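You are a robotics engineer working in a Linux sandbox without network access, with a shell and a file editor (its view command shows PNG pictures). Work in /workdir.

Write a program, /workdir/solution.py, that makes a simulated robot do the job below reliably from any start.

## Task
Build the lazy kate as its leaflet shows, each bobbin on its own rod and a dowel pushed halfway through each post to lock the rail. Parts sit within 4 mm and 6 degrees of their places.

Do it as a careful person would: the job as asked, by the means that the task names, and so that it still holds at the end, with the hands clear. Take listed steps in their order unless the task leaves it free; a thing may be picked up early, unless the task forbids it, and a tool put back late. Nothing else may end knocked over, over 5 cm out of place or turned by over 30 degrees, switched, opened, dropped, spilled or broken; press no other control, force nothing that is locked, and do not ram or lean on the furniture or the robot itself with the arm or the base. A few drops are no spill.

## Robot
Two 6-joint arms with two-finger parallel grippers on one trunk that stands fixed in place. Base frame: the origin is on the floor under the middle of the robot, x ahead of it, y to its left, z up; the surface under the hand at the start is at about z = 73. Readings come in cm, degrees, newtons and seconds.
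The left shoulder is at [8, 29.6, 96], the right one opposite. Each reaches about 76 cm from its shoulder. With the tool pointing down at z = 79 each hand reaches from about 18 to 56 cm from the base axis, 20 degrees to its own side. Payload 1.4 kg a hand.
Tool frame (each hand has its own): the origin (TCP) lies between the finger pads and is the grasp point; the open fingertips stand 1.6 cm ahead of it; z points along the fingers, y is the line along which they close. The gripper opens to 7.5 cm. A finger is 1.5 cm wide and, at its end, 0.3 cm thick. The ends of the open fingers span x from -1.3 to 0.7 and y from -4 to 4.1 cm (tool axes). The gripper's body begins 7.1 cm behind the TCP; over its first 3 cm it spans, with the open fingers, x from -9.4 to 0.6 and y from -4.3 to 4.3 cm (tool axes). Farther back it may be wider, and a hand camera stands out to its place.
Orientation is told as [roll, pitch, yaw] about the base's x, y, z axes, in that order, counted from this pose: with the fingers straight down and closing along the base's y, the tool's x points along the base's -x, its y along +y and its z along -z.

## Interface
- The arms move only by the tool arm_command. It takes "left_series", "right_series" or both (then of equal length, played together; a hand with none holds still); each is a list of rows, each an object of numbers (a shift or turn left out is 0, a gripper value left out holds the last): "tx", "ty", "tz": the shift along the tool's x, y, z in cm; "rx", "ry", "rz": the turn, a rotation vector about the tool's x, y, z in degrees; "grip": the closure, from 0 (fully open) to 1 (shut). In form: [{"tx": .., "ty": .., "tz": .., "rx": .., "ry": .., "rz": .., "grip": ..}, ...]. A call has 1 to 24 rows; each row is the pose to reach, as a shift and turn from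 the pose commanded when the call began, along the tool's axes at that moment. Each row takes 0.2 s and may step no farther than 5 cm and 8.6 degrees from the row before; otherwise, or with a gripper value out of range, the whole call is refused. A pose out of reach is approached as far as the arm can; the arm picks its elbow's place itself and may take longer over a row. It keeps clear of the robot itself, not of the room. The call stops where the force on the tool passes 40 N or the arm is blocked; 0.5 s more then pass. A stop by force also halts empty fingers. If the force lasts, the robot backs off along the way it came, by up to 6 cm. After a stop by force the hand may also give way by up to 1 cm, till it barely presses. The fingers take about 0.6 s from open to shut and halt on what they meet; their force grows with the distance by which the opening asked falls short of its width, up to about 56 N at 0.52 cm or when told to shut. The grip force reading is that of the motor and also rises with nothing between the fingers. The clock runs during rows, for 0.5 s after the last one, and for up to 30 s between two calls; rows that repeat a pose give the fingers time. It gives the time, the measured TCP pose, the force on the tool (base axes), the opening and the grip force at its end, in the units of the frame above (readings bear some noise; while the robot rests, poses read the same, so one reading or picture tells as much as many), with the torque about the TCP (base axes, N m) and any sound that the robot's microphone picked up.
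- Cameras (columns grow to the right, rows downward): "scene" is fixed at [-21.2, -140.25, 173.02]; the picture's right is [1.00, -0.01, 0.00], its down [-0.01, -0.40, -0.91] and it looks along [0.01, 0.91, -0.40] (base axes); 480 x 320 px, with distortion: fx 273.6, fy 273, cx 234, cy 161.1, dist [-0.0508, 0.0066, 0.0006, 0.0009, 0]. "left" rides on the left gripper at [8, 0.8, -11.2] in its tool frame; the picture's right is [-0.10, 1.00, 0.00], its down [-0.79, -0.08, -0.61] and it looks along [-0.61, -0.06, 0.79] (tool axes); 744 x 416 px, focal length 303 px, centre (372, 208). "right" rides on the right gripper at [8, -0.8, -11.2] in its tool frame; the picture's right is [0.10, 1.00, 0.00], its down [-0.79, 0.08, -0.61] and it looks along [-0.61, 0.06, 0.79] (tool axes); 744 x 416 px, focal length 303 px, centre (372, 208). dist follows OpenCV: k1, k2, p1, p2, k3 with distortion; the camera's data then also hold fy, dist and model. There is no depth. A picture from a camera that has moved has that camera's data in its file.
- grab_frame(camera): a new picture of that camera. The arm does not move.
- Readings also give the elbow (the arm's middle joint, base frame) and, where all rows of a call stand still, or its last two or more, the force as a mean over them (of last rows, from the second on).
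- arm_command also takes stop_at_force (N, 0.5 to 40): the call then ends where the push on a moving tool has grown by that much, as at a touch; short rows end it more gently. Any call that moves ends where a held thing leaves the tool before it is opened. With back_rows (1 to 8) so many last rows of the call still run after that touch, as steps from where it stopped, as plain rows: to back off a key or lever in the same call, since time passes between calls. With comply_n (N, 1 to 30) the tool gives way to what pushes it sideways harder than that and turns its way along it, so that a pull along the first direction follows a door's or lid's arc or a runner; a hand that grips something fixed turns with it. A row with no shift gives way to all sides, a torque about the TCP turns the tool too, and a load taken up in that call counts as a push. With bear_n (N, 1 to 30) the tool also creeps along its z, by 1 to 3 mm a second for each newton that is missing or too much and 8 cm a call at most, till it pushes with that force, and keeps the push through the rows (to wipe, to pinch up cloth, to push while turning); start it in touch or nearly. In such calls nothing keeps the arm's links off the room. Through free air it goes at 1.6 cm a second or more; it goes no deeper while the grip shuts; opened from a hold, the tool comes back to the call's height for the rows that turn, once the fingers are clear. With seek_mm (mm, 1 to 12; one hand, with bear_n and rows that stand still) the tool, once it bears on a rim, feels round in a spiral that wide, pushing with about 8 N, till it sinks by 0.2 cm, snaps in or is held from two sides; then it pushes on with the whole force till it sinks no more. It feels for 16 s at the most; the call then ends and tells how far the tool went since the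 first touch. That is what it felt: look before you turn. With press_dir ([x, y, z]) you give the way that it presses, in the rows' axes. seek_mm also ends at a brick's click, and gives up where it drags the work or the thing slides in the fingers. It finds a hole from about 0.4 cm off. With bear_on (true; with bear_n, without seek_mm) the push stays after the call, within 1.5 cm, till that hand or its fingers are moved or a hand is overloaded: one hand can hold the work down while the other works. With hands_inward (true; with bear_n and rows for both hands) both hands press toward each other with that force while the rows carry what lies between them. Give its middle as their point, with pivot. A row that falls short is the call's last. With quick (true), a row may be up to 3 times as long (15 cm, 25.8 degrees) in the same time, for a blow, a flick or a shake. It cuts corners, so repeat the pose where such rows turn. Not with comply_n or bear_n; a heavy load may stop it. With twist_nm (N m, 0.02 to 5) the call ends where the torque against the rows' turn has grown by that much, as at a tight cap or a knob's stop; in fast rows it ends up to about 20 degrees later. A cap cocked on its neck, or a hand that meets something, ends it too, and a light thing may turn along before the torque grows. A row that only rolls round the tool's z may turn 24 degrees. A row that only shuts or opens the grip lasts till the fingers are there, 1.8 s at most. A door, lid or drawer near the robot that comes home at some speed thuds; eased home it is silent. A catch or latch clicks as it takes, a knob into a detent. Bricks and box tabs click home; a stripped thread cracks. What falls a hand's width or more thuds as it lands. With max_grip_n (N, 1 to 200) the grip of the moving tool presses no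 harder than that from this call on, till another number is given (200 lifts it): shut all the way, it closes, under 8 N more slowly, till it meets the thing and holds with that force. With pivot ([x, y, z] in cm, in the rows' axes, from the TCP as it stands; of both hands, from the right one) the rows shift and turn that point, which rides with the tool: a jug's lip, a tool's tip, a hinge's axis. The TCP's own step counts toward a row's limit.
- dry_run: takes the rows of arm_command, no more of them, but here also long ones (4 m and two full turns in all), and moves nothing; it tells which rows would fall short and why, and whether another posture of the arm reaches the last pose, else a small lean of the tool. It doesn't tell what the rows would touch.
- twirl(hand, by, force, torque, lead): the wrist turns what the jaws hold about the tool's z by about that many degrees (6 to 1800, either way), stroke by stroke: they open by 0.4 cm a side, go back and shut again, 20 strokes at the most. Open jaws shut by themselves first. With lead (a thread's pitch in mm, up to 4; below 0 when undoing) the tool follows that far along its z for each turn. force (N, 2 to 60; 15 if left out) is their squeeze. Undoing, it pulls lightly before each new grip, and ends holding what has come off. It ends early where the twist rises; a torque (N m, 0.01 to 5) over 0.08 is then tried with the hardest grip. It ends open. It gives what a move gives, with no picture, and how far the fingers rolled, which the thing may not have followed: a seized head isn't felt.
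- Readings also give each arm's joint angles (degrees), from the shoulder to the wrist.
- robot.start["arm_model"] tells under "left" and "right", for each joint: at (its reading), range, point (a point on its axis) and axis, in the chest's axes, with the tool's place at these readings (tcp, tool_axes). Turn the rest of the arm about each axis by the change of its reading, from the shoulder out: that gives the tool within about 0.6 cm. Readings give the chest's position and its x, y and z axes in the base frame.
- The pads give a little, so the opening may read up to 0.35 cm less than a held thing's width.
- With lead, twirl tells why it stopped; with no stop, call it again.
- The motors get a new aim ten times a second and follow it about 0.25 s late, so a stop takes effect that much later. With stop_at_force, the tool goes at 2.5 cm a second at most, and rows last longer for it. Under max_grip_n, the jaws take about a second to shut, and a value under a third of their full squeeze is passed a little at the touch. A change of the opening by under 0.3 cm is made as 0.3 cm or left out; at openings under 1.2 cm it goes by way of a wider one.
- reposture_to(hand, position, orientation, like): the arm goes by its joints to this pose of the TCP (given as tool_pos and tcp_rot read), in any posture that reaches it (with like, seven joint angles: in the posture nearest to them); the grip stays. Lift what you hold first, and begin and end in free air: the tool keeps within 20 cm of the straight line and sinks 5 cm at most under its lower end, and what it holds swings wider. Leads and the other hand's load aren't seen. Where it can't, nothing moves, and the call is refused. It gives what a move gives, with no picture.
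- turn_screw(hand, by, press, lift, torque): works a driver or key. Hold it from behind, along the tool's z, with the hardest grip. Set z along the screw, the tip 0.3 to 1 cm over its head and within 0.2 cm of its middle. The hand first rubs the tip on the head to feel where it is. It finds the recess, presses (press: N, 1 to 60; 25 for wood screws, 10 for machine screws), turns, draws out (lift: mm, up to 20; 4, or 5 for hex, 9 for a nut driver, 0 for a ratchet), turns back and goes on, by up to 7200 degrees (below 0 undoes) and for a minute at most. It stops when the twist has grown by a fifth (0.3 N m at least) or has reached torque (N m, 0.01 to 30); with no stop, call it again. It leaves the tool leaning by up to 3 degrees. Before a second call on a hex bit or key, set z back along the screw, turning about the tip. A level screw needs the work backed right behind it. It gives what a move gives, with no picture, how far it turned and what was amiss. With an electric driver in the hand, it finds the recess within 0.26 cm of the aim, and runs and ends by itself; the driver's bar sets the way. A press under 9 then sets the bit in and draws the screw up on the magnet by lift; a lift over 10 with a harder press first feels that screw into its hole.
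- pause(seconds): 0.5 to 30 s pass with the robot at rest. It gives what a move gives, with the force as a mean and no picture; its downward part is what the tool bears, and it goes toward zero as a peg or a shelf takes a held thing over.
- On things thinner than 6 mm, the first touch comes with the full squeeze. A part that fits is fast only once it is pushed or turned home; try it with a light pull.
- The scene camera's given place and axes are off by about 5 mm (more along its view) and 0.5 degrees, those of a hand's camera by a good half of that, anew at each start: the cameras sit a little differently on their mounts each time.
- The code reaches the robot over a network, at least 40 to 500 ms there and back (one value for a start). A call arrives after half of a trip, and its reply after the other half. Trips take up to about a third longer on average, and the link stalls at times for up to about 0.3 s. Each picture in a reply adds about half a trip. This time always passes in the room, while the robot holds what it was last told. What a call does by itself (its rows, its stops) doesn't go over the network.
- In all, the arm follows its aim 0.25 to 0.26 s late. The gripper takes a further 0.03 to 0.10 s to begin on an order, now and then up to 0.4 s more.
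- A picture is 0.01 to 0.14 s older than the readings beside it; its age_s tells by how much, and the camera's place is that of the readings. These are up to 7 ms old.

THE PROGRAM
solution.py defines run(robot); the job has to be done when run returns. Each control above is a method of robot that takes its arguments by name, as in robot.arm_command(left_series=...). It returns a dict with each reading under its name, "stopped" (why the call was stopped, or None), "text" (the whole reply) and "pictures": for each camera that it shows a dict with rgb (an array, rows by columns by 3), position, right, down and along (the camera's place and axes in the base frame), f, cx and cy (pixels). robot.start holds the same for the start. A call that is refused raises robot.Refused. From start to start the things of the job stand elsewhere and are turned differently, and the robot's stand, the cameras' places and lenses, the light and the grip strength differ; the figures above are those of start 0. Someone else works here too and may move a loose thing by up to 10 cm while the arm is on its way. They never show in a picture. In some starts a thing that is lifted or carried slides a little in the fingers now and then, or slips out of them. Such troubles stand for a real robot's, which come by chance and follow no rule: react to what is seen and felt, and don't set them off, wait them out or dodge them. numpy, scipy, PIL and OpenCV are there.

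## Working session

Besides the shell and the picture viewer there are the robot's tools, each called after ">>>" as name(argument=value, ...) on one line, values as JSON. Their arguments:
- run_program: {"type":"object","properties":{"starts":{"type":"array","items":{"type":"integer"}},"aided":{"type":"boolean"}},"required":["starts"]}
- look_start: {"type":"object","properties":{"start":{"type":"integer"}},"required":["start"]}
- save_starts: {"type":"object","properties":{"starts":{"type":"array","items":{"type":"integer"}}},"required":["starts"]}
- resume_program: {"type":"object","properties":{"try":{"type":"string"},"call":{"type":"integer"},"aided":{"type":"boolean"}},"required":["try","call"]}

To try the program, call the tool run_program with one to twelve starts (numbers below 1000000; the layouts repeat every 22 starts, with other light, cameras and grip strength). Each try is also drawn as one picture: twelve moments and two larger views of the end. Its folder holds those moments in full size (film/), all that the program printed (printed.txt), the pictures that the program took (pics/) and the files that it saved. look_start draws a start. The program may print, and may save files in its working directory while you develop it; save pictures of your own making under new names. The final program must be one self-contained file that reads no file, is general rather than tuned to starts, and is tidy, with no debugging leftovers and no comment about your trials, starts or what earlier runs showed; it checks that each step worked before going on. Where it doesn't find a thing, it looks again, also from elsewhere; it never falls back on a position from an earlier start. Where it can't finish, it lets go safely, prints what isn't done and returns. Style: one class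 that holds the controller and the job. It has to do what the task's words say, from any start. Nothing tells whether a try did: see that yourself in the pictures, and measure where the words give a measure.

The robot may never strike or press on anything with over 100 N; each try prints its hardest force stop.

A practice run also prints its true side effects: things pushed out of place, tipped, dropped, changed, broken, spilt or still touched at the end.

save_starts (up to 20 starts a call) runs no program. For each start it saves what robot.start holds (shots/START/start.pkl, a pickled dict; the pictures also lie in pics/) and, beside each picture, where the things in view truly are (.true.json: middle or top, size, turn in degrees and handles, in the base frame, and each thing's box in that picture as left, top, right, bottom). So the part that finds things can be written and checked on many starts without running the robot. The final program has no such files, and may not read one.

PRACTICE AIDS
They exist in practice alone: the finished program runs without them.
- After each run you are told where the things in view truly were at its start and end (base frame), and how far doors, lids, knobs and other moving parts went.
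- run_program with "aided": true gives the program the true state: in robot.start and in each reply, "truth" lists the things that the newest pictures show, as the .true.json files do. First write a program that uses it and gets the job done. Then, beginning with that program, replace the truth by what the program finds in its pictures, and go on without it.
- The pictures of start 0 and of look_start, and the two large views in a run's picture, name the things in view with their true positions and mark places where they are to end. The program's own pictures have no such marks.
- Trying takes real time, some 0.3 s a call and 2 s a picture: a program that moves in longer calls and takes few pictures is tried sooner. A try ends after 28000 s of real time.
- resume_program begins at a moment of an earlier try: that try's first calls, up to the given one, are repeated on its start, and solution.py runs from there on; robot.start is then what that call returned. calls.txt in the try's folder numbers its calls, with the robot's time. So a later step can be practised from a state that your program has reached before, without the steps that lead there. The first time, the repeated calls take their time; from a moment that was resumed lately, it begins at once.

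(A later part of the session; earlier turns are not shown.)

```bash
cd /workdir && cat src/c_vision.py; cat offlib.py show2.py t22.py lg
```

```text
# ---------------------------------------------------------------- pictures

def tone(rgb):
    """Log brightness and two log colour ratios: their differences do not depend on light or colour cast."""
    red, green, blue = np.moveaxis(np.log(np.asarray(rgb, np.float32) + 12), -1, 0)
    return np.stack([(red + green + blue) / 6, red - green, (red + green) / 2 - blue], -1)


TONES = {name: tone(rgb) for name, rgb in COLOURS.items()}


def make_view(picture):
    """A camera's picture with its lens and its pose (x right, y down, z along)."""
    rgb = np.asarray(picture['rgb'], np.float32)
    axes = Rotation.from_matrix(np.array([picture['right'], picture['down'], picture['along']]).T).as_matrix()
    return SimpleNamespace(rgb=rgb, tone=tone(cv2.GaussianBlur(rgb, (0, 0), 0.7)), focal=picture['f'],
                           centre=np.array([picture['cx'], picture['cy']]) - 0.5,
                           frame=pose(picture['position'], axes), hidden=np.zeros(rgb.shape[:2], bool))


def project(view, points):
    """Pixels and depths of points."""
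    local = (points - view.frame[:3, 3]) @ view.frame[:3, :3]
    return local[..., :2] / np.maximum(local[..., 2:], 0.1) * view.focal + view.centre, local[..., 2]


def rays_of(view, pixels):
    flat = (np.asarray(pixels, float) - view.centre) / view.focal
    return unit(np.concatenate([flat, np.ones_like(flat[..., :1])], -1)) @ view.frame[:3, :3].T


def in_sight(view, pixels, margin=3):
    """Which pixels lie in the picture and not behind the fingers."""
    height, width = view.hidden.shape
    inside = np.all((pixels > margin) & (pixels < (width - 1 - margin, height - 1 - margin)), -1)
    spots = np.where(inside[..., None], pixels + 0.5, 0).astype(int)
    return inside & ~view.hidden[spots[..., 1], spots[..., 0]]


def cast(bodies, origin, rays):
    """For each ray: the distance to the first solid, that solid's tone, and its label."""
    reach = np.full(len(rays), 1e3)
    tones = np.tile(TONES['room'], (len(rays), 1))
    owner = np.full(len(rays), -1)
    for index, thing in enumerate(bodies):
        for label, solid in enumerate(thing.solids, 100 * index):
            if solid.colour == 'hole':
                continue
            frame = thing.frame @ solid.frame
            offset = frame[:3, 3] - origin
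            near = np.flatnonzero(offset @ offset - (rays @ offset) ** 2 < solid.half @ solid.half)
            if not len(near):
                continue
            start, way = -offset @ frame[:3, :3], rays[near] @ frame[:3, :3] + 1e-9
            low, high = (-solid.half - start) / way, (solid.half - start) / way
            enter, leave = np.minimum(low, high), np.maximum(low, high)
            if solid.kind == 'cylinder':
                a, b = (way[:, :2] ** 2).sum(1), way[:, :2] @ start[:2]
                square = b * b - a * (start[:2] @ start[:2] - solid.half[0] ** 2)
                root = np.sign(square) * np.sqrt(np.abs(square))
                enter[:, :2], leave[:, :2] = ((-b - root) / a)[:, None], ((-b + root) / a)[:, None]
            enter, leave = enter.max(1), leave.min(1)
            hit = (enter < leave) & (enter > 0) & (enter < reach[near])
            reach[near[hit]], tones[near[hit]], owner[near[hit]] = enter[hit], TONES[solid.colour], label
    return reach, tones, owner


def solid_outline(solid, eye, spacing):
    """Points on a solid's edges as seen from eye, with tangents, outward ways and kinds, in its own frame.

    Kinds: 0 a silhouette, 1 a crease between two faces in view, 2 a hole's mouth.
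    """
    half, bevel, found = solid.half, solid.bevel, []

    def add(points, tangents, outward, kind):
        found.append(np.column_stack([points, np.broadcast_to(tangents, points.shape),
                                      np.broadcast_to(outward, points.shape), np.broadcast_to(kind, len(points))]))

    def along(axis, least=2):
        length = max(half[axis] - bevel - 0.6 * spacing, 0.4 * half[axis])
        return np.linspace(-length, length, int(np.clip(2 * length / spacing, least, 70)))[:, None] * np.eye(3)[axis]

    def ring(least):
        count = 2 * int(np.clip(np.pi * half[0] / spacing, least, 30))
        angles = (np.arange(count) + 0.5) * 2 * np.pi / count
        return np.column_stack([np.cos(angles), np.sin(angles), np.zeros(count)])

    if solid.kind == 'bore' and eye[2] > 0.2 * np.linalg.norm(eye):
        radial = ring(8)
        add(radial * half[0], cross(Z, radial), radial, 2)
    elif solid.kind == 'slot' and eye[2] > 0.2 * np.linalg.norm(eye):
        for axis in (0, 1):
            for side in (np.eye(3)[1 - axis], -np.eye(3)[1 - axis]):
                add(along(axis, 4) + side * half, np.eye(3)[axis], side, 2)
    elif solid.kind == 'block':
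        for axis in range(3):
            for first in (np.eye(3)[axis - 1], -np.eye(3)[axis - 1]):
                for second in (np.eye(3)[axis - 2], -np.eye(3)[axis - 2]):
                    corner = (first + second) * (half - bevel)
                    facing = int((eye - corner) @ first > bevel) + int((eye - corner) @ second > bevel)
                    if facing == 1 or (facing == 2 and not bevel):
                        side = unit(cross(np.eye(3)[axis], eye - corner))
                        side *= np.sign(side @ (first + second) + 1e-9)
                        add(along(axis) + corner + bevel * side, np.eye(3)[axis], side, facing - 1)
    elif solid.kind == 'cylinder':
        distance = np.linalg.norm(eye[:2])
        if distance > 1.05 * half[0]:
            toward, sine = np.r_[eye[:2], 0] / distance, half[0] / distance
            for sign in (-1, 1):
                side = sine * toward + sign * np.sqrt(1 - sine ** 2) * cross(Z, toward)
                add(along(2) + half[0] * side, Z, side, 0)
        radial = ring(6)
        for end in (Z, -Z):
            points = radial * (half[0] - bevel) + end * (half[2] - bevel)
            facing = (((eye - points) * radial).sum(1) > bevel).astype(int) + ((eye - points) @ end > bevel)
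            side = unit(cross(cross(Z, radial), eye - points))
            side *= np.sign((side * (radial + end)).sum(1, keepdims=True) + 1e-9)
            keep = (facing == 1) | ((facing == 2) & (bevel == 0))
            add((points + 0.8 * bevel * side)[keep], cross(Z, radial)[keep], side[keep], facing[keep] - 1)
    return np.vstack(found) if found else np.zeros((0, 10))


def outline(view, bodies, scene, spacing=4.0):
    """The edges of some bodies that a view should show within a scene, with the contrast expected across each.

    A pale edge before the leaflet or the room may have any contrast, and counts as a crease.
    """
    eye, rows = view.frame[:3, 3], [np.zeros((0, 15))]
    for thing in bodies:
        index = next(k for k, other in enumerate(scene) if other is thing)
        for label, solid in enumerate(thing.solids, 100 * index):
            frame = thing.frame @ solid.frame
            local = (frame[:3, 3] - eye) @ view.frame[:3, :3]
            if not solid.edges or np.any(np.abs(local[:2]) > local[2] * np.array([1.3, 0.75]) + 1.7 * solid.half.max()):
                continue
            edge = solid_outline(solid, carry(inverse(frame), eye), spacing * np.linalg.norm(local) / view.focal)
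            rows.append(np.column_stack([carry(frame, edge[:, :3]), edge[:, 3:6] @ frame[:3, :3].T,
                                         edge[:, 6:9] @ frame[:3, :3].T, edge[:, 9],
                                         np.tile([*TONES[solid.colour], label, solid.bevel], (len(edge), 1))]))
    rows = np.vstack(rows)
    pixels, depth = project(view, rows[:, :3])
    keep = (depth > 2) & in_sight(view, pixels)
    facing = np.linalg.norm(cross(rows[:, 3:6], unit(rows[:, :3] - eye)), axis=1)
    keep &= np.diff(np.floor(np.cumsum(np.minimum(1.3 * facing, 1))), prepend=0) > 0
    rows, pixels = rows[keep], pixels[keep]
    points, kind = rows[:, :3], rows[:, 9].astype(int)
    normal = unit(project(view, points + 0.01 * rows[:, 3:6])[0] - pixels)[:, ::-1] * (1, -1)
    normal *= np.sign(((project(view, points + 0.01 * rows[:, 6:9])[0] - pixels) * normal).sum(1, keepdims=True))
    count, distance = len(points), np.linalg.norm(points - eye, axis=1)
    beyond = pixels + (2 + 0.45 * rows[:, 14] * view.focal / distance)[:, None] * normal
    reach, tones, owner = cast(scene, eye, rays_of(view, np.vstack([pixels, beyond, pixels - 2 * normal])))
    reach = np.where(owner.reshape(3, count) == rows[:, 13], distance, reach.reshape(3, count))
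    behind = tones[count:2 * count]
    contrast = rows[:, 10:13] - behind
    motley = np.all(behind == TONES['paper'], 1) | np.all(behind == TONES['room'], 1)
    kind[(kind == 0) & motley & (np.abs(contrast[:, 0]) < 0.2)] = 1
    contrast[kind == 2] = (-0.5, 0, 0)
    strength = np.linalg.norm(contrast, axis=1)
    keep = (reach[0] > distance - 0.45) & (reach.min(0) > distance - 1.0)
    keep &= (kind == 1) | (strength > 0.12)
    contrast[kind == 1] = (1, 0, 0)
    return SimpleNamespace(points=points[keep], normal=normal[keep], kind=kind[keep], contrast=unit(contrast[keep]),
                           strength=np.where(kind == 1, 0.25, strength)[keep])


def sample(image, pixels):
    """The image at fractional pixels, given as rows by columns by 2."""
    return cv2.remap(image, pixels.astype(np.float32), None, cv2.INTER_LINEAR, borderMode=cv2.BORDER_REPLICATE)


def edge_scores(edges, steps):
    """How well steps in tone (edges by places by 3) match the contrast expected at each edge, from 0 to 1."""
    match = np.einsum('nsc,nc->ns', steps, edges.contrast)
    match = np.where(edges.kind[:, None] == 1, np.abs(match), np.maximum(match, 0))
    return match / (match + 0.25 * edges.strength[:, None] + 0.04)


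def find_edges(view, edges, width):
    """Searches across each expected edge. Gives the pixel found and how sure it is."""
    pixels = project(view, edges.points)[0]
    offsets = np.arange(-width - 3, width + 3.1, 0.5)
    line = pixels[:, None] + offsets[:, None] * edges.normal[:, None]
    aside = edges.normal[:, None, ::-1] * (0.7, -0.7)
    tones = sample(view.tone, line)
    colours = (sample(view.rgb, line + aside) + sample(view.rgb, line - aside) + sample(view.rgb, line)) / 3
    scores = edge_scores(edges, tones[:, 4:-8] - tones[:, 8:-4])
    peak = np.pad((scores[:, 1:-1] >= scores[:, :-2]) & (scores[:, 1:-1] > scores[:, 2:]), ((0, 0), (1, 1)))
    best = np.argmax(scores * peak * np.exp(-0.5 * (offsets[6:-6] / (1.3 * width)) ** 2), 1)
    rows = np.arange(len(best))
    window = colours[rows[:, None], best[:, None] + np.arange(1, 12)]
    step = window[:, :2].mean(1) - window[:, -2:].mean(1)
    slope = np.einsum('nsc,nc->ns', window[:, :-2] - window[:, 2:], step)
    slope = np.maximum(slope - 0.3 * slope.max(1, keepdims=True), 0) + 1e-6
    offset = offsets[best + 6] + slope @ np.linspace(-2, 2, 9) / slope.sum(1)
    found = pixels + offset[:, None] * edges.normal
    return found, (scores * peak)[rows, best] * in_sight(view, found)


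def edge_slopes(view, edges, points, centre):
    """How far each edge moves across itself, in pixels, for each part of a twist of its body about a point."""
    local = (points - view.frame[:3, 3]) @ view.frame[:3, :3]
    inward = -(edges.normal * local[:, :2]).sum(1) / local[:, 2]
    slope = (np.column_stack([edges.normal, inward]) * view.focal / local[:, 2:]) @ view.frame[:3, :3].T
    return np.hstack([slope, np.radians(cross(points - centre, slope))])


def thinned(edges, count):
    pick = np.linspace(0, len(edges.points) - 1, min(len(edges.points), count)).astype(int)
    return SimpleNamespace(**{name: values[pick] for name, values in vars(edges).items()})


def edge_support(view, edges, spots, stride):
    """How well a view supports each of many placings of some edges (edges by placings by 2)."""
    across = stride * edges.normal[:, None]
    scores = edge_scores(edges, sample(view.tone, spots - across) - sample(view.tone, spots + across))
    return np.where(edges.kind == 1, 0.3, 1.0) @ np.where(in_sight(view, spots), scores, 0.3)


def best_shift(view, edges, width):
    """The shift in pixels, up to a width, at which the expected edges match the picture best."""
    edges, stride = thinned(edges, 260), 1.5 if width < 12 else 2.5
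    steps = np.arange(-(width // stride), width // stride + 1) * stride
    shifts = np.stack(np.meshgrid(steps, steps), -1).reshape(-1, 2)
    support = edge_support(view, edges, project(view, edges.points)[0][:, None] + shifts, stride)
    return shifts[np.argmax(support / len(edges.points) - 0.035 * ((shifts / width) ** 2).sum(1))]


def fit_twist(sightings, centre, offset, spread, width):
    """The twist about a point that lays edges onto what views show, held to a prior.

    sightings: pairs of a view and edges. The prior puts the twist at -offset, with the covariance spread.
    Gives the twist, its covariance and, for each sighting, which edges were found where they should be.
    """
    found = [find_edges(view, edges, width) for view, edges in sightings]
    prior = np.linalg.inv(spread)
    twist, agree, information = np.zeros(6), [], prior
    for scale in np.geomspace(max(0.7 * width, 1.0), max(0.2 * width, 0.7), 5):
        information, pull, agree = prior.copy(), -prior @ (twist + offset), []
        motion = twisted(np.eye(4), twist, centre)
        for (view, edges), (pixels, sure) in zip(sightings, found):
            points = carry(motion, edges.points)
            miss = ((pixels - project(view, points)[0]) * edges.normal).sum(1)
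            weight = np.clip((sure - 0.2) / 0.35, 0, 1) * np.array([1.0, 0.3, 1.5])[edges.kind]
            weight = weight / (1 + (miss / scale) ** 2) ** 2 / scale ** 2
            slopes = edge_slopes(view, edges, points, centre)
            information += slopes.T @ (slopes * weight[:, None])
            pull += slopes.T @ (weight * miss)
            agree.append((np.abs(miss) < 1.2) & (sure > 0.3))
        twist = twist + np.linalg.solve(information, pull)
    return twist, np.linalg.inv(information), agree


def spread_of(shift, angle):
    """Covariance of a twist from its deviations."""
    return np.diag(np.r_[np.broadcast_to(shift, 3), np.broadcast_to(angle, 3)] ** 2.0)


def wobble(lever, shift, angle):
    """Covariance of the twist about a point when a body moves and turns about a pivot; lever leads from it there."""
    transfer = np.eye(6)
    transfer[:3, 3:] = np.radians(cross(np.eye(3), np.asarray(lever, float))).T
    return transfer @ spread_of(shift, angle) @ transfer.T


def share_found(sightings, agree):
    """The share of outline points that were found, creases left out, and how many were looked for."""
    flags = np.concatenate([ok[edges.kind != 1] for (_, edges), ok in zip(sightings, agree)] + [np.zeros(0, bool)])
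    return (flags.mean() if len(flags) else 0.0), len(flags)


def fit_camera(view, bodies, scene, spread, search):
    """Corrects a view's pose by the edges of bodies whose places are known. search is in pixels."""
    guess = view.frame
    result = SimpleNamespace(share=0.0, count=0, spread=spread)
    edges = outline(view, bodies, scene)
    if len(edges.points) < 20:
        return result
    right, down = best_shift(view, edges, search) / view.focal
    view.frame = view.frame @ pose(axes=turn(np.degrees([down, -right, 0]) * 0.85))
    for width in [w for w in (14, 9) if w < search] + [6, 4, 2.5, 2]:
        edges = outline(view, bodies, scene)
        if len(edges.points) < 20:
            break
        centre = view.frame[:3, 3]
        twist, result.spread, agree = fit_twist([(view, edges)], centre, -twist_between(guess, view.frame, centre),
                                                spread, width)
        view.frame = inverse(twisted(np.eye(4), twist, centre)) @ view.frame
        result.share, result.count = share_found([(view, edges)], agree)
    return result


def fit_body(views, thing, scene, frame, guess, spread):
    """Fits a body's pose to its edges in some views, beginning at a frame. spread, about its middle, holds it to a guess."""
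    moved = body(thing.name, thing.solids, frame)
    scene = without(scene, [thing]) + [moved]
    result = SimpleNamespace(share=0.0, count=0, spread=spread, frame=frame)
    for width in (7, 4.5, 3, 2, 2):
        sightings = [(view, outline(view, [moved], scene, 3.0)) for view in views]
        sightings = [(view, edges) for view, edges in sightings if len(edges.points) > 3]
        if not sightings:
            break
        centre = carry(moved.frame, thing.middle)
        offset = twist_between(guess, moved.frame, carry(guess, thing.middle))
        twist, result.spread, agree = fit_twist(sightings, centre, offset, spread, width)
        result.frame = moved.frame = twisted(moved.frame, twist, centre)
        result.share, result.count = share_found(sightings, agree)
    return result


def scan_body(views, thing, scene, centre, spread):
    """Tries many twists about a point, drawn from a spread. Gives the body's pose after the best, if it is clearly better."""
    scene = without(scene, [thing]) + [thing]
    sightings = [(view, thinned(outline(view, [thing], scene, 3.0), 130)) for view in views]
    sightings = [(view, edges) for view, edges in sightings if len(edges.points) > 3]
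    if not sightings:
        return None
    random, best = np.random.default_rng(0), np.zeros(6)
    for scale, stride, count in ((1.5, 2.5, 4000), (0.3, 1.5, 600)):
        twists = best + random.multivariate_normal(np.zeros(6), spread, count) * random.uniform(0, scale, (count, 1))
        twists[:2] = np.zeros(6), best
        turns, total = Rotation.from_rotvec(twists[:, 3:], degrees=True).as_matrix(), 0
        for view, edges in sightings:
            points = (turns @ (edges.points - centre).T).transpose(2, 0, 1) + centre + twists[:, :3]
            total = total + edge_support(view, edges, project(view, points)[0], stride)
        winner = np.argmax(total)
        best = twists[winner]
    return twisted(thing.frame, best, centre) if total[winner] > 1.06 * total[0] + 1 else None


exec(open('/workdir/off.py').read())
import json
def layout(s):
    st=pickle.load(open(f'/workdir/shots/{s}/start.pkl','rb'))
    r=Dummy(); r.start=st
    k=LazyKate(r)
    T=json.load(open(f'/workdir/shots/{s}/pics/000_scene.true.json'))['things']
    for c in ('left','right'): T+=json.load(open(f'/workdir/shots/{s}/pics/000_{c}.true.json'))['things']
    g=[t for t in T if 'dowel' in t['name']]; K=np.array((g[0]['centre'][0]+12.5,max(t['centre'][1] for t in g)+24,73.9))
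    for a in k.arms: a.foot=pose(-K); locate(a)
    k.unknown=[]; k.K=K
    for p in k.parts:
        if not p.loose: continue
        key={'rail':'top rail','peg':'tension peg'}.get(p.name,p.name.split()[0]+' plying')
        t=next((t for t in T if key in t['name']),None)
        if t is None: print('no truth',p.name); p.found=True; continue
        c=np.array(t['centre'])-K
        if p.name=='rail': R=turn((0,0,t['yaw']+90))
        elif t['tilt']: R=turn((0,0,t['yaw']+90))@turn((0,90,0))
        else: R=np.eye(3)
        p.frame=p.rest=pose(c,R)@pose(-p.middle); p.found=True; p.spread=LYING
    return k
def put(arm,tool):
    arm.read_joints=joints_for(arm,tool); arm.read=reading_for(arm,joints_for(arm,tool)); arm.read_joints=backward(arm.linkage,arm.read); locate(arm)
def tdesc(tool):
    z=tool[:3,2]; return 'tilt %.0f head %.0f'%(np.degrees(np.arccos(-z[2])),np.degrees(np.arctan2(z[1],z[0])))
import zlib
def run_views(run):
    d=sorted(glob.glob(f'/workdir/runs/{run}*'))[0]
    S=pickle.load(open(d+'/states.pkl','rb')); P=sorted((f for f in glob.glob(d+'/pics/*.png') if not os.path.basename(f).startswith('000_')),key=lambda f:int(os.path.basename(f).split('_')[0]))
    return d,S,P
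def get_view(S,P,n):
    s=next(s for s in S if s['n']==n); f=P[s['pic']-1]
    j=json.load(open(f[:-4]+'.json')); j['rgb']=cv2.imread(f)[:,:,::-1]; v=make_view(j); v.name=f'{n}.png'; v.file=f
    v.frame=s['frame']; v.hidden=np.unpackbits(np.frombuffer(zlib.decompress(s['hidden']),np.uint8))[:v.hidden.size].reshape(v.hidden.shape)>0
    return v,s
def set_state(k,s):
    for p,(f,fo) in zip(k.parts,s['parts']): p.frame=f; p.found=fo
    k.base.frame=s['base']
def load_ck(d):
    return restore(Dummy(),sorted(glob.glob(d+'/ck_*.pkl'),key=lambda f:int(f.split('_')[-1][:-4]))[-1])
_d=open('/workdir/dev.py').read(); exec(_d[_d.index('def draw('):])
# show2.py RUN partidx n...  -> raw crops with the estimate at the NEXT state drawn
exec(open('/workdir/offlib.py').read())
def rv(run):
    d=f'/workdir/runs/{run}'
    S=pickle.load(open(d+'/states.pkl','rb')); P=sorted((f for f in glob.glob(d+'/pics/*.png') if not os.path.basename(f).startswith('000_')),key=lambda f:int(os.path.basename(f).split('_')[0]))
    return d,S,P
if __name__=='__main__':
    ims=[]
    for spec in sys.argv[1:]:
        run,n=spec.split(':')[:2]; d,S,P=rv(run); v,s=get_view(S,P,int(n)); im=cv2.imread(v.file)
        if len(spec.split(':'))>2:
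            x0,y0,x1,y1=map(int,spec.split(':')[2].split(',')); im=cv2.resize(im[y0:y1,x0:x1],(744,416),interpolation=cv2.INTER_CUBIC)
        cv2.putText(im,f'{run}:{n} {s["side"]}',(5,18),0,0.6,(0,255,255),2); ims.append(im)
    while len(ims)%2: ims.append(ims[0]*0)
    cv2.imwrite('/workdir/v/m.png',np.vstack([np.hstack(ims[i:i+2]) for i in range(0,len(ims),2)]))
# refit a part in a given view and draw the fit: t22.py RUN:n:idx ...
exec(open('/workdir/offlib.py').read())
LazyKate.note=lambda s,*a:print(*a)
ims=[]
for spec in sys.argv[1:]:
    run,n,i=spec.split(':'); d=f'/workdir/runs/{run}'
    S=pickle.load(open(d+'/states.pkl','rb')); P=sorted((f for f in glob.glob(d+'/pics/*.png') if not os.path.basename(f).startswith('000_')),key=lambda f:int(os.path.basename(f).split('_')[0]))
    k=load_ck(d); v,s=get_view(S,P,int(n)); set_state(k,s); v.arm=k.left if s['side']=='left' else k.right
    p=k.parts[int(i)]; p.rest=p.frame; p.spread=LYING; k.sight(p,[v],SHIFTED)
    c=np.clip(project(v,carry(p.frame,p.middle))[0],130,(744-130,416-130))
    ims.append(draw(v,[p],k.scene,(c[0]-130,c[1]-130,c[0]+130,c[1]+130),2.5))
sheet(ims,'v/m.png',2)
#!/bin/bash
grep -E "STEP|SURVEY|PLAN|CONFIRM|TROUBLE|SLID|GRIP F|ERR|OFF|miss|Traceback|Error|STOP${2:+|$2}" $(ls -d /workdir/runs/$1* | head -1)/notes.txt | cut -c1-${W:-210}
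```

```bash
cd /workdir && cat src/d_arm.py; ls runs | tail -30; cat t13.py
```

```text
# ---------------------------------------------------------------- the arms

TOOL_DOWN = np.diag([-1.0, 1.0, -1.0])
FULL_GAP = 7.5
TAKING_PLAY, LEAVING_PLAY = 1.8, 0.8
JOINT_LEVERS = np.array([0.8, 0.8, 0.6, 0.35, 0.3, 0.2])

# A finger's outline from its own camera, as (x, y beyond the pad, z) in the tool frame.
FINGER_BACK = np.array([(0.6, 0.31, 1.55), (0.6, 0.455, 0.8), (0.6, 0.6, -0.11), (0.6, 0.745, -0.9),
                        (0.6, 0.985, -1.65), (0.6, 1.265, -2.3), (0.6, 1.5, -2.95), (0.6, 1.745, -3.45)])
FINGER_PAD = np.array([(0.5, 0.05, 1.6), (-0.45, 0.05, 1.6), (-0.9, 0.055, 1.16), (-1.27, 0.06, 0.77),
                       (-1.6, 0.05, 0.33), (-1.96, 0.065, -0.04), (-2.33, 0.08, -0.4)])
FINGER_ROOT = np.array([(0.6, 2.7, -5.2), (0.6, 2.9, -7), (-9.4, 2.9, -7), (-9.4, 0, -6), (-5, 0, -3.4), (0.6, 0, -7)])
# Balls (x, y, z, radius) that cover one finger and the rest of the hand.
FINGER_BALLS = np.array([(x, radius, z, radius) for z, radius, xs in [
    (1.38, 0.22, (0.4, 0.0, -0.4)), (0.6, 0.27, (0.35, -0.4, -1.1)), (-0.5, 0.38, (0.25, -0.9, -2.0)),
    (-1.9, 0.58, (0.05, -1.5, -3.0)), (-3.5, 0.9, (-0.25, -2.3, -4.3)), (-5.6, 1.35, (-0.7, -3.2, -5.7, -8.1))]
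    for x in xs])
HAND_BALLS = np.array([(x, y, -8.2, 1.6) for x in (-0.9, -3.3, -5.7, -8.0) for y in (-3.4, -1.1, 1.1, 3.4)]
                      + [(-4.4, 0, -11.5, 3.2), (-4.4, 0, -14.5, 3.2), (-4.4, 0, -17.5, 3.5), (-8.0, 0, -11, 1.8),
                         (0.5, 0, -12.7, 1.0), (3, 0, -12.6, 1.1), (5.5, 0, -12.4, 1.3), (8.6, 0, -12.1, 2.6)])


def tool_axes(tilt, heading, roll=0.0):
    """Axes of a tool that leans forward from pointing down, towards a heading, rolled about its own z."""
    return turn((0, 0, heading)) @ turn((0, -tilt, 0)) @ TOOL_DOWN @ turn((0, 0, roll))


def spin(axis, angles):
    """Rotation matrices about one of the three axes."""
    cosine, sine = np.cos(np.radians(angles)), np.sin(np.radians(angles))
    result = np.zeros(np.shape(angles) + (3, 3))
    first, second = (axis + 1) % 3, (axis + 2) % 3
    result[..., axis, axis] = 1
    result[..., first, first] = result[..., second, second] = cosine
    result[..., second, first], result[..., first, second] = sine, -sine
    return result


def make_linkage(model, chest):
    """The arm's links in its reference posture: upper arm up, forearm ahead, tool down. Joints count from there."""
    joints, reference = [0, 1, 3, 4, 5, 6], np.array([0, 0, 90, 90, 90, 0])
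    points = np.vstack([np.array(model['point'])[joints], model['tcp']]) + chest
    axes = unit(np.array(model['axis'], float)[joints])
    for k, change in enumerate(reference - np.array(model['at'])[joints]):
        motion = twisted(np.eye(4), np.r_[0, 0, 0, axes[k] * change], points[k])
        points[k:], axes[k:] = carry(motion, points[k:]), axes[k:] @ motion[:3, :3].T
    points[4, :2] = points[5, :2]
    limits = (np.array(model['range'])[joints] - reference[:, None]) * np.sign(axes.sum(1))[:, None]
    return SimpleNamespace(foot=points[0], links=np.diff(points[[0, 1, 2, 3, 4, 6]], axis=0), limits=np.sort(limits))


def forward(linkage, joints):
    """Tool poses for joint angles (any number by 6), with a point on each joint's axis and the axes."""
    joints = np.asarray(joints, float)
    frames = [spin(2, joints[..., 0])]
    for k, axis in enumerate((1, 1, 1, 0, 2)):
        frames.append(frames[-1] @ spin(axis, joints[..., k + 1]))
    points = [np.broadcast_to(linkage.foot, joints.shape[:-1] + (3,))]
    for k, link in zip((0, 1, 2, 3, 5), linkage.links):
        points.append(points[-1] + frames[k] @ link)
    tool = np.zeros(joints.shape[:-1] + (4, 4))
    tool[..., :3, :3], tool[..., :3, 3], tool[..., 3, 3] = frames[5] @ TOOL_DOWN, points[5], 1
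    axes = [frame[..., axis] for frame, axis in zip(frames, (2, 1, 1, 1, 0, 2))]
    return tool, np.stack(points[:5] + points[4:5], -2), np.stack(axes, -2)


def backward(linkage, tools):
    """Joint angles, elbow up, for tool poses. Out of reach, the arm comes out stretched."""
    axes = tools[..., :3, :3] @ TOOL_DOWN
    wrist = tools[..., :3, 3] - axes @ linkage.links[4] - linkage.foot
    swing = np.degrees(np.arctan2(wrist[..., 1], wrist[..., 0]))
    local = spin(2, -swing) @ axes
    pitch = np.arctan2(local[..., 0, 2], local[..., 2, 2])
    side = -np.arcsin(np.clip(local[..., 1, 2], -1, 1))
    roll = np.arctan2(local[..., 1, 0], local[..., 1, 1])
    offset, upper, fore, drop = linkage.links[:4, 2] + 1j * linkage.links[:4, 0]
    span = wrist[..., 2] + 1j * np.hypot(wrist[..., 0], wrist[..., 1]) - offset - drop * np.exp(1j * pitch)
    bend = np.arccos(np.clip((abs(span) ** 2 - abs(upper) ** 2 - abs(fore) ** 2) / (2 * abs(upper * fore)), -1, 1))
    elbow = bend - np.angle(fore / upper)
    shoulder = np.angle(span / (upper + fore * np.exp(1j * elbow)))
    rest = np.degrees(np.stack([shoulder, elbow, pitch - shoulder - elbow, side, roll], -1))
    return np.concatenate([swing[..., None], rest], -1)


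def joint_room(linkage, joints):
    """Degrees left before the nearest joint limit or a nearly stretched elbow."""
    stretched = -np.degrees(np.arctan2(linkage.links[2, 0], linkage.links[2, 2]))
    room = np.minimum(joints - linkage.limits[:, 0], linkage.limits[:, 1] - joints)
    room[..., 2] = np.minimum(room[..., 2], joints[..., 2] - stretched - 16)
    room[..., 4] -= 10
    return room.min(-1)


def sag_torques(points, axes):
    """Roughly the torque that the arm's own weight puts on each joint, in N m."""
    centres = np.array([(points[1] + points[2]) / 2, (points[2] + points[3]) / 2, points[4], points[4] - 6 * axes[5]])
    weights = np.array([15, 10, 4.5, 9]) * (np.array([1, 2, 3, 5]) >= np.arange(6)[:, None])
    moments = (cross(centres - points[:, None], -Z) * weights[..., None]).sum(1) / 100
    return (moments * axes).sum(1)


def hand_balls(gap):
    """Balls that cover a hand, for one gap between its fingers or for each of many."""
    finger = FINGER_BALLS + np.asarray(gap)[..., None, None] * (0, 0.5, 0, 0)
    rest = np.broadcast_to(HAND_BALLS, finger.shape[:-2] + HAND_BALLS.shape)
    return np.concatenate([finger, finger * (1, -1, 1, 1), rest], -2)


def shape_balls(solids):
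    """Balls that roughly fill a shape."""
    balls = []
    for solid in solids:
        if solid.colour == 'hole':
            continue
        radius = min(solid.half.min(), 1.2)
        counts = np.ceil((solid.half - radius) / max(radius, 0.5) - 0.05).astype(int) + 1
        spans = [np.linspace(radius - half, half - radius, count) for half, count in zip(solid.half, counts)]
        grid = np.stack(np.meshgrid(*spans), -1).reshape(-1, 3)
        if solid.kind == 'cylinder':
            rim = np.abs(grid[:, :2]).max(1) > solid.half[0] - radius - 1e-6
            grid = grid[rim]
            grid[:, :2] = unit(grid[:, :2]) * (solid.half[0] - radius)
        balls.append(np.column_stack([carry(solid.frame, grid), np.full(len(grid), radius)]))
    return np.vstack(balls)


def place_balls(frames, balls):
    """Balls carried by each of some poses."""
    centres = balls[..., :3] @ np.swapaxes(frames[..., :3, :3], -1, -2) + frames[..., None, :3, 3]
    return np.concatenate([centres, np.broadcast_to(balls[..., 3:], centres.shape[:-1] + (1,))], -1)


def link_balls(points):
    """Balls along the upper arm, the forearm and the wrist, from the joints' points."""
    steps = [(1, 0.6, 4.5), (1, 0.8, 4.5), (1, 1.0, 5.5), (2, 0.2, 5.0), (2, 0.4, 4.0), (2, 0.6, 4.0), (2, 0.8, 4.0),
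             (2, 1.0, 4.8), (3, 0.6, 5.0), (3, 1.0, 5.8)]
    centres = np.stack([points[..., k, :] * (1 - share) + points[..., k + 1, :] * share for k, share, _ in steps], -2)
    radii = np.broadcast_to(np.array(steps)[:, 2:], centres.shape[:-1] + (1,))
    return np.concatenate([centres, radii], -1)


def clearance(balls, bodies, horizon=6.0):
    """For each set of balls, its least distance from some bodies, up to a horizon."""
    flat = balls.reshape(-1, 4)
    least = np.full(len(flat), horizon)
    low, high = (flat[:, :3] - flat[:, 3:] - horizon).T.copy(), (flat[:, :3] + flat[:, 3:] + horizon).T.copy()
    for thing in bodies:
        for solid in thing.solids:
            if solid.colour == 'hole':
                continue
            frame = thing.frame @ solid.frame
            extent = np.abs(frame[:3, :3]) @ solid.half
            near = np.flatnonzero(low[2] < frame[2, 3] + extent[2])
            for axis in (1, 0):
                near = near[(low[axis, near] < frame[axis, 3] + extent[axis])
                            & (high[axis, near] > frame[axis, 3] - extent[axis])]
            if not len(near):
                continue
            local = np.abs((flat[near, :3] - frame[:3, 3]) @ frame[:3, :3])
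            if solid.kind == 'cylinder':
                local[:, 0] = local[:, 1] = np.hypot(local[:, 0], local[:, 1])
            beyond = (local - solid.half)[:, int(solid.kind == 'cylinder'):]
            distance = np.linalg.norm(np.maximum(beyond, 0), axis=1) + np.minimum(beyond.max(1), 0)
            least[near] = np.minimum(least[near], distance - flat[near, 3])
    return least.reshape(balls.shape[:-1]).min(-1)


def ball_clearance(balls, others):
    """For each set of balls, its least distance from one other set."""
    squares = (balls[..., :3] ** 2).sum(-1)[..., None] + (others[:, :3] ** 2).sum(-1) - 2 * balls[..., :3] @ others[:, :3].T
    return (np.sqrt(np.maximum(squares, 0)) - balls[..., 3:] - others[:, 3]).min((-1, -2))


def lowest(balls):
    return (balls[..., 2] - balls[..., 3]).min(-1)


def cheapest_path(nodes, risks, risk, known):
    """The cheapest path through some postures from the first to the second, or None, and its greatest risk.

    The risks along a step are only worked out once it lies on a promising path, and are kept in known.
    Steps that pass near a place where another one was blocked become less promising.
    """
    places = nodes * JOINT_LEVERS
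    lengths = np.linalg.norm(places[:, None] - places, axis=-1) + 1e-6
    hopes, costs = lengths + 5 + np.maximum(risks[:, None], risks), np.full(lengths.shape, np.nan)

    def search(graph):
        totals, before = dijkstra(graph, indices=1, return_predecessors=True)
        path = [0]
        while np.isfinite(totals[0]) and path[-1] != 1:
            path.append(before[path[-1]])
        return path if len(path) > 1 else None

    def check(a, b):
        if (a, b) not in known:
            known[a, b] = risk(np.linspace(nodes[a], nodes[b], int(lengths[a, b] / 1.2) + 4))
        costs[a, b] = costs[b, a] = lengths[a, b] + 5 + known[a, b].max()
        blocked = np.linspace(places[a], places[b], len(known[a, b]))[known[a, b] > 40]
        if len(blocked):
            squares = ((places - blocked[len(blocked) // 2]) ** 2).sum(1)
            along = (squares[:, None] - squares + lengths ** 2) / (2 * lengths)
            nearest = np.clip(along, 0, lengths)
            hopes[:] += 30 * np.exp(-(squares[:, None] - nearest * (2 * along - nearest)) / 25)

    for step in list(known):
        check(*step)
    for _ in range(80):
        path = search(np.where(np.isnan(costs), hopes, costs)) or []
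        open_steps = [step for step in zip(path, path[1:]) if np.isnan(costs[step])]
        if not open_steps:
            break
        for step in open_steps:
            check(*step)
    path = search(np.where(np.isnan(costs), np.inf, costs))
    return path, (costs - lengths - 5)[path[:-1], path[1:]].max() if path else np.inf


def stirring(count, radius, way):
    """Shifts that circle round a way, out to a radius and back to the middle."""
    steps = np.arange(count)
    radii = radius * np.minimum(np.minimum(0.4 + 1.2 * steps / count, 1), (count - 1 - steps) / 3)
    first = unit(cross(way, Y if abs(way[1]) < 0.7 else X))
    angles = np.radians(45 * steps)[:, None]
    return radii[:, None] * (np.cos(angles) * first + np.sin(angles) * cross(way, first))


def hide_balls(view, balls):
    """Marks what some balls cover in a view as hidden."""
    mask = view.hidden.astype(np.uint8)
    for (pixel, depth), radius in zip(zip(*project(view, balls[:, :3])), balls[:, 3]):
        if depth > radius and np.abs(pixel).max() < 2000:
            cv2.circle(mask, tuple(pixel.astype(int)), int((radius + 0.3) * view.focal / depth), 1, -1)
    view.hidden = mask > 0


def hide_fingers(view, tool, gap):
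    """Marks what a hand's own fingers cover in its view as hidden."""
    mask = np.zeros(view.hidden.shape, np.uint8)
    pieces = [np.array([(x, y, z) for x in (-9.4, 0.7) for y in (-6.5, 6.5) for z in (-6.1, -9)])]
    for sign in (-1, 1):
        for corners in (np.vstack([FINGER_BACK[:4], FINGER_PAD]), np.vstack([FINGER_BACK[3:], FINGER_PAD[-1:], FINGER_ROOT])):
            pieces.append((corners + (0, gap / 2, 0)) * (1, sign, 1))
    for corners in pieces:
        cv2.fillConvexPoly(mask, cv2.convexHull(project(view, carry(tool, corners))[0].round().astype(np.int32)), 1)
    view.hidden = cv2.dilate(mask, np.ones((7, 7), np.uint8)) > 0


def finger_edges(view, gap):
    """The fingers' edges, for a view whose pose is given in the tool frame."""
    points, normals = [], []
    for sign in (-1, 1):
        for line, outward in ((FINGER_BACK, 1), (FINGER_PAD, -1)):
            line = (line + (0, gap / 2, 0)) * (1, sign, 1)
            for start, end in zip(line[:-1], line[1:]):
                across = unit(np.subtract(*project(view, np.array([end, start]))[0]))[::-1] * (1, -1)
                points += [start + (end - start) * share for share in (0.15, 0.38, 0.62, 0.85)]
                normals += [across * np.sign(across[0] * sign * outward)] * 4
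        tip = np.array([(0.6, sign * (gap / 2 + y), 1.6) for y in (0.12, 0.15, 0.18, 0.21, 0.24)])
        points, normals = points + list(tip), normals + [np.array([0.0, -1.0])] * len(tip)
    count = len(points)
    return SimpleNamespace(points=np.array(points), normal=np.array(normals), kind=np.zeros(count, int),
                           contrast=np.tile([-1.0, 0, 0], (count, 1)), strength=np.full(count, 0.4))


def fit_mount(views, gaps, nominal):
    """Where a camera truly sits in its tool's frame, from the fingers in its pictures. None if they don't show."""
    views = [SimpleNamespace(**{**vars(view), 'frame': nominal, 'hidden': np.zeros_like(view.hidden)}) for view in views]
    best = (0.45, None)
    for depth in (-0.7, 0.0, 0.7):
        mount = nominal @ pose((0, 0, depth))
        views[0].frame = mount
        shift = best_shift(views[0], finger_edges(views[0], gaps[0]), 30)
        mount = mount @ pose(np.r_[-shift * (14.5 - depth) / views[0].focal, 0])
        for width in (8, 5, 3, 2, 2):
            for view in views:
                view.frame = mount
            sightings = [(view, finger_edges(view, gap)) for view, gap in zip(views, gaps)]
            twist, _, agree = fit_twist(sightings, mount[:3, 3], -twist_between(nominal, mount, mount[:3, 3]),
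                                        spread_of(0.5, 0.15), width)
            mount = inverse(twisted(np.eye(4), twist, mount[:3, 3])) @ mount
        best = max(best, (share_found(sightings, agree)[0], mount), key=lambda pair: pair[0])
    return best[1]


019_start0
020_start0
021_start0
022_start0
022_start10
022_start2
023_start1
023_start11
023_start12
023_start15
023_start17
023_start3
023_start4
023_start5
023_start6
023_start7
023_start8
023_start9
024_start1
024_start11
024_start13
024_start14
024_start15
024_start16
024_start17
024_start4
024_start5
024_start7
024_start8
024_start9
exec(open('/workdir/offlib.py').read())
def state_at(run,ck,n):
    d,S,P=run_views(run); k=restore(Dummy(),f'{d}/ck_{ck}.pkl')
    for arm in k.arms:
        s=[s for s in S if s['n']<=n and s['side']==arm.side][-1]; put(arm,s['tool']); arm.gap=s['gap']
    set_state(k,[s for s in S if s['n']<=n][-1]); return k
if __name__=='__main__':
    k=state_at('022_start2',274,284); a=k.left
    print(a.tool[:3,3],tdesc(a.tool),a.joints,k.room_for(a,a.joints[None],a.gap),lowest(own_balls(a)))
    home=a.foot @ pose((28, 34, 102), tool_axes(15, -10)); g=joints_for(a,home); print(g,k.room_for(a,g[None],a.gap))
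    for i in range(4):
        t0=time.process_time(); r=k.find_route(a,g); print(None if r is None else np.round(r), time.process_time()-t0)
    k=state_at('022_start10',697,707); a=k.right; p=k.parts[15]; a.part=p; a.hold=inverse(a.tool)@p.frame; a.width=1.8
    put(k.left,k.left.foot @ pose((28, 34, 102), tool_axes(15, -10)))
    pl=k.plan_direct(p); goal=aim_for(p,p.depth+2.5)@pl.twin@inverse(a.hold); g=joints_for(a,goal)
    print(a.joints,g,tdesc(goal),k.room_for(a,np.array([a.joints,g]),a.gap,load=load_balls(a)))
    for i in range(4):
        t0=time.process_time(); r=k.find_route(a,g); print(None if r is None else np.round(r), time.process_time()-t0)
```

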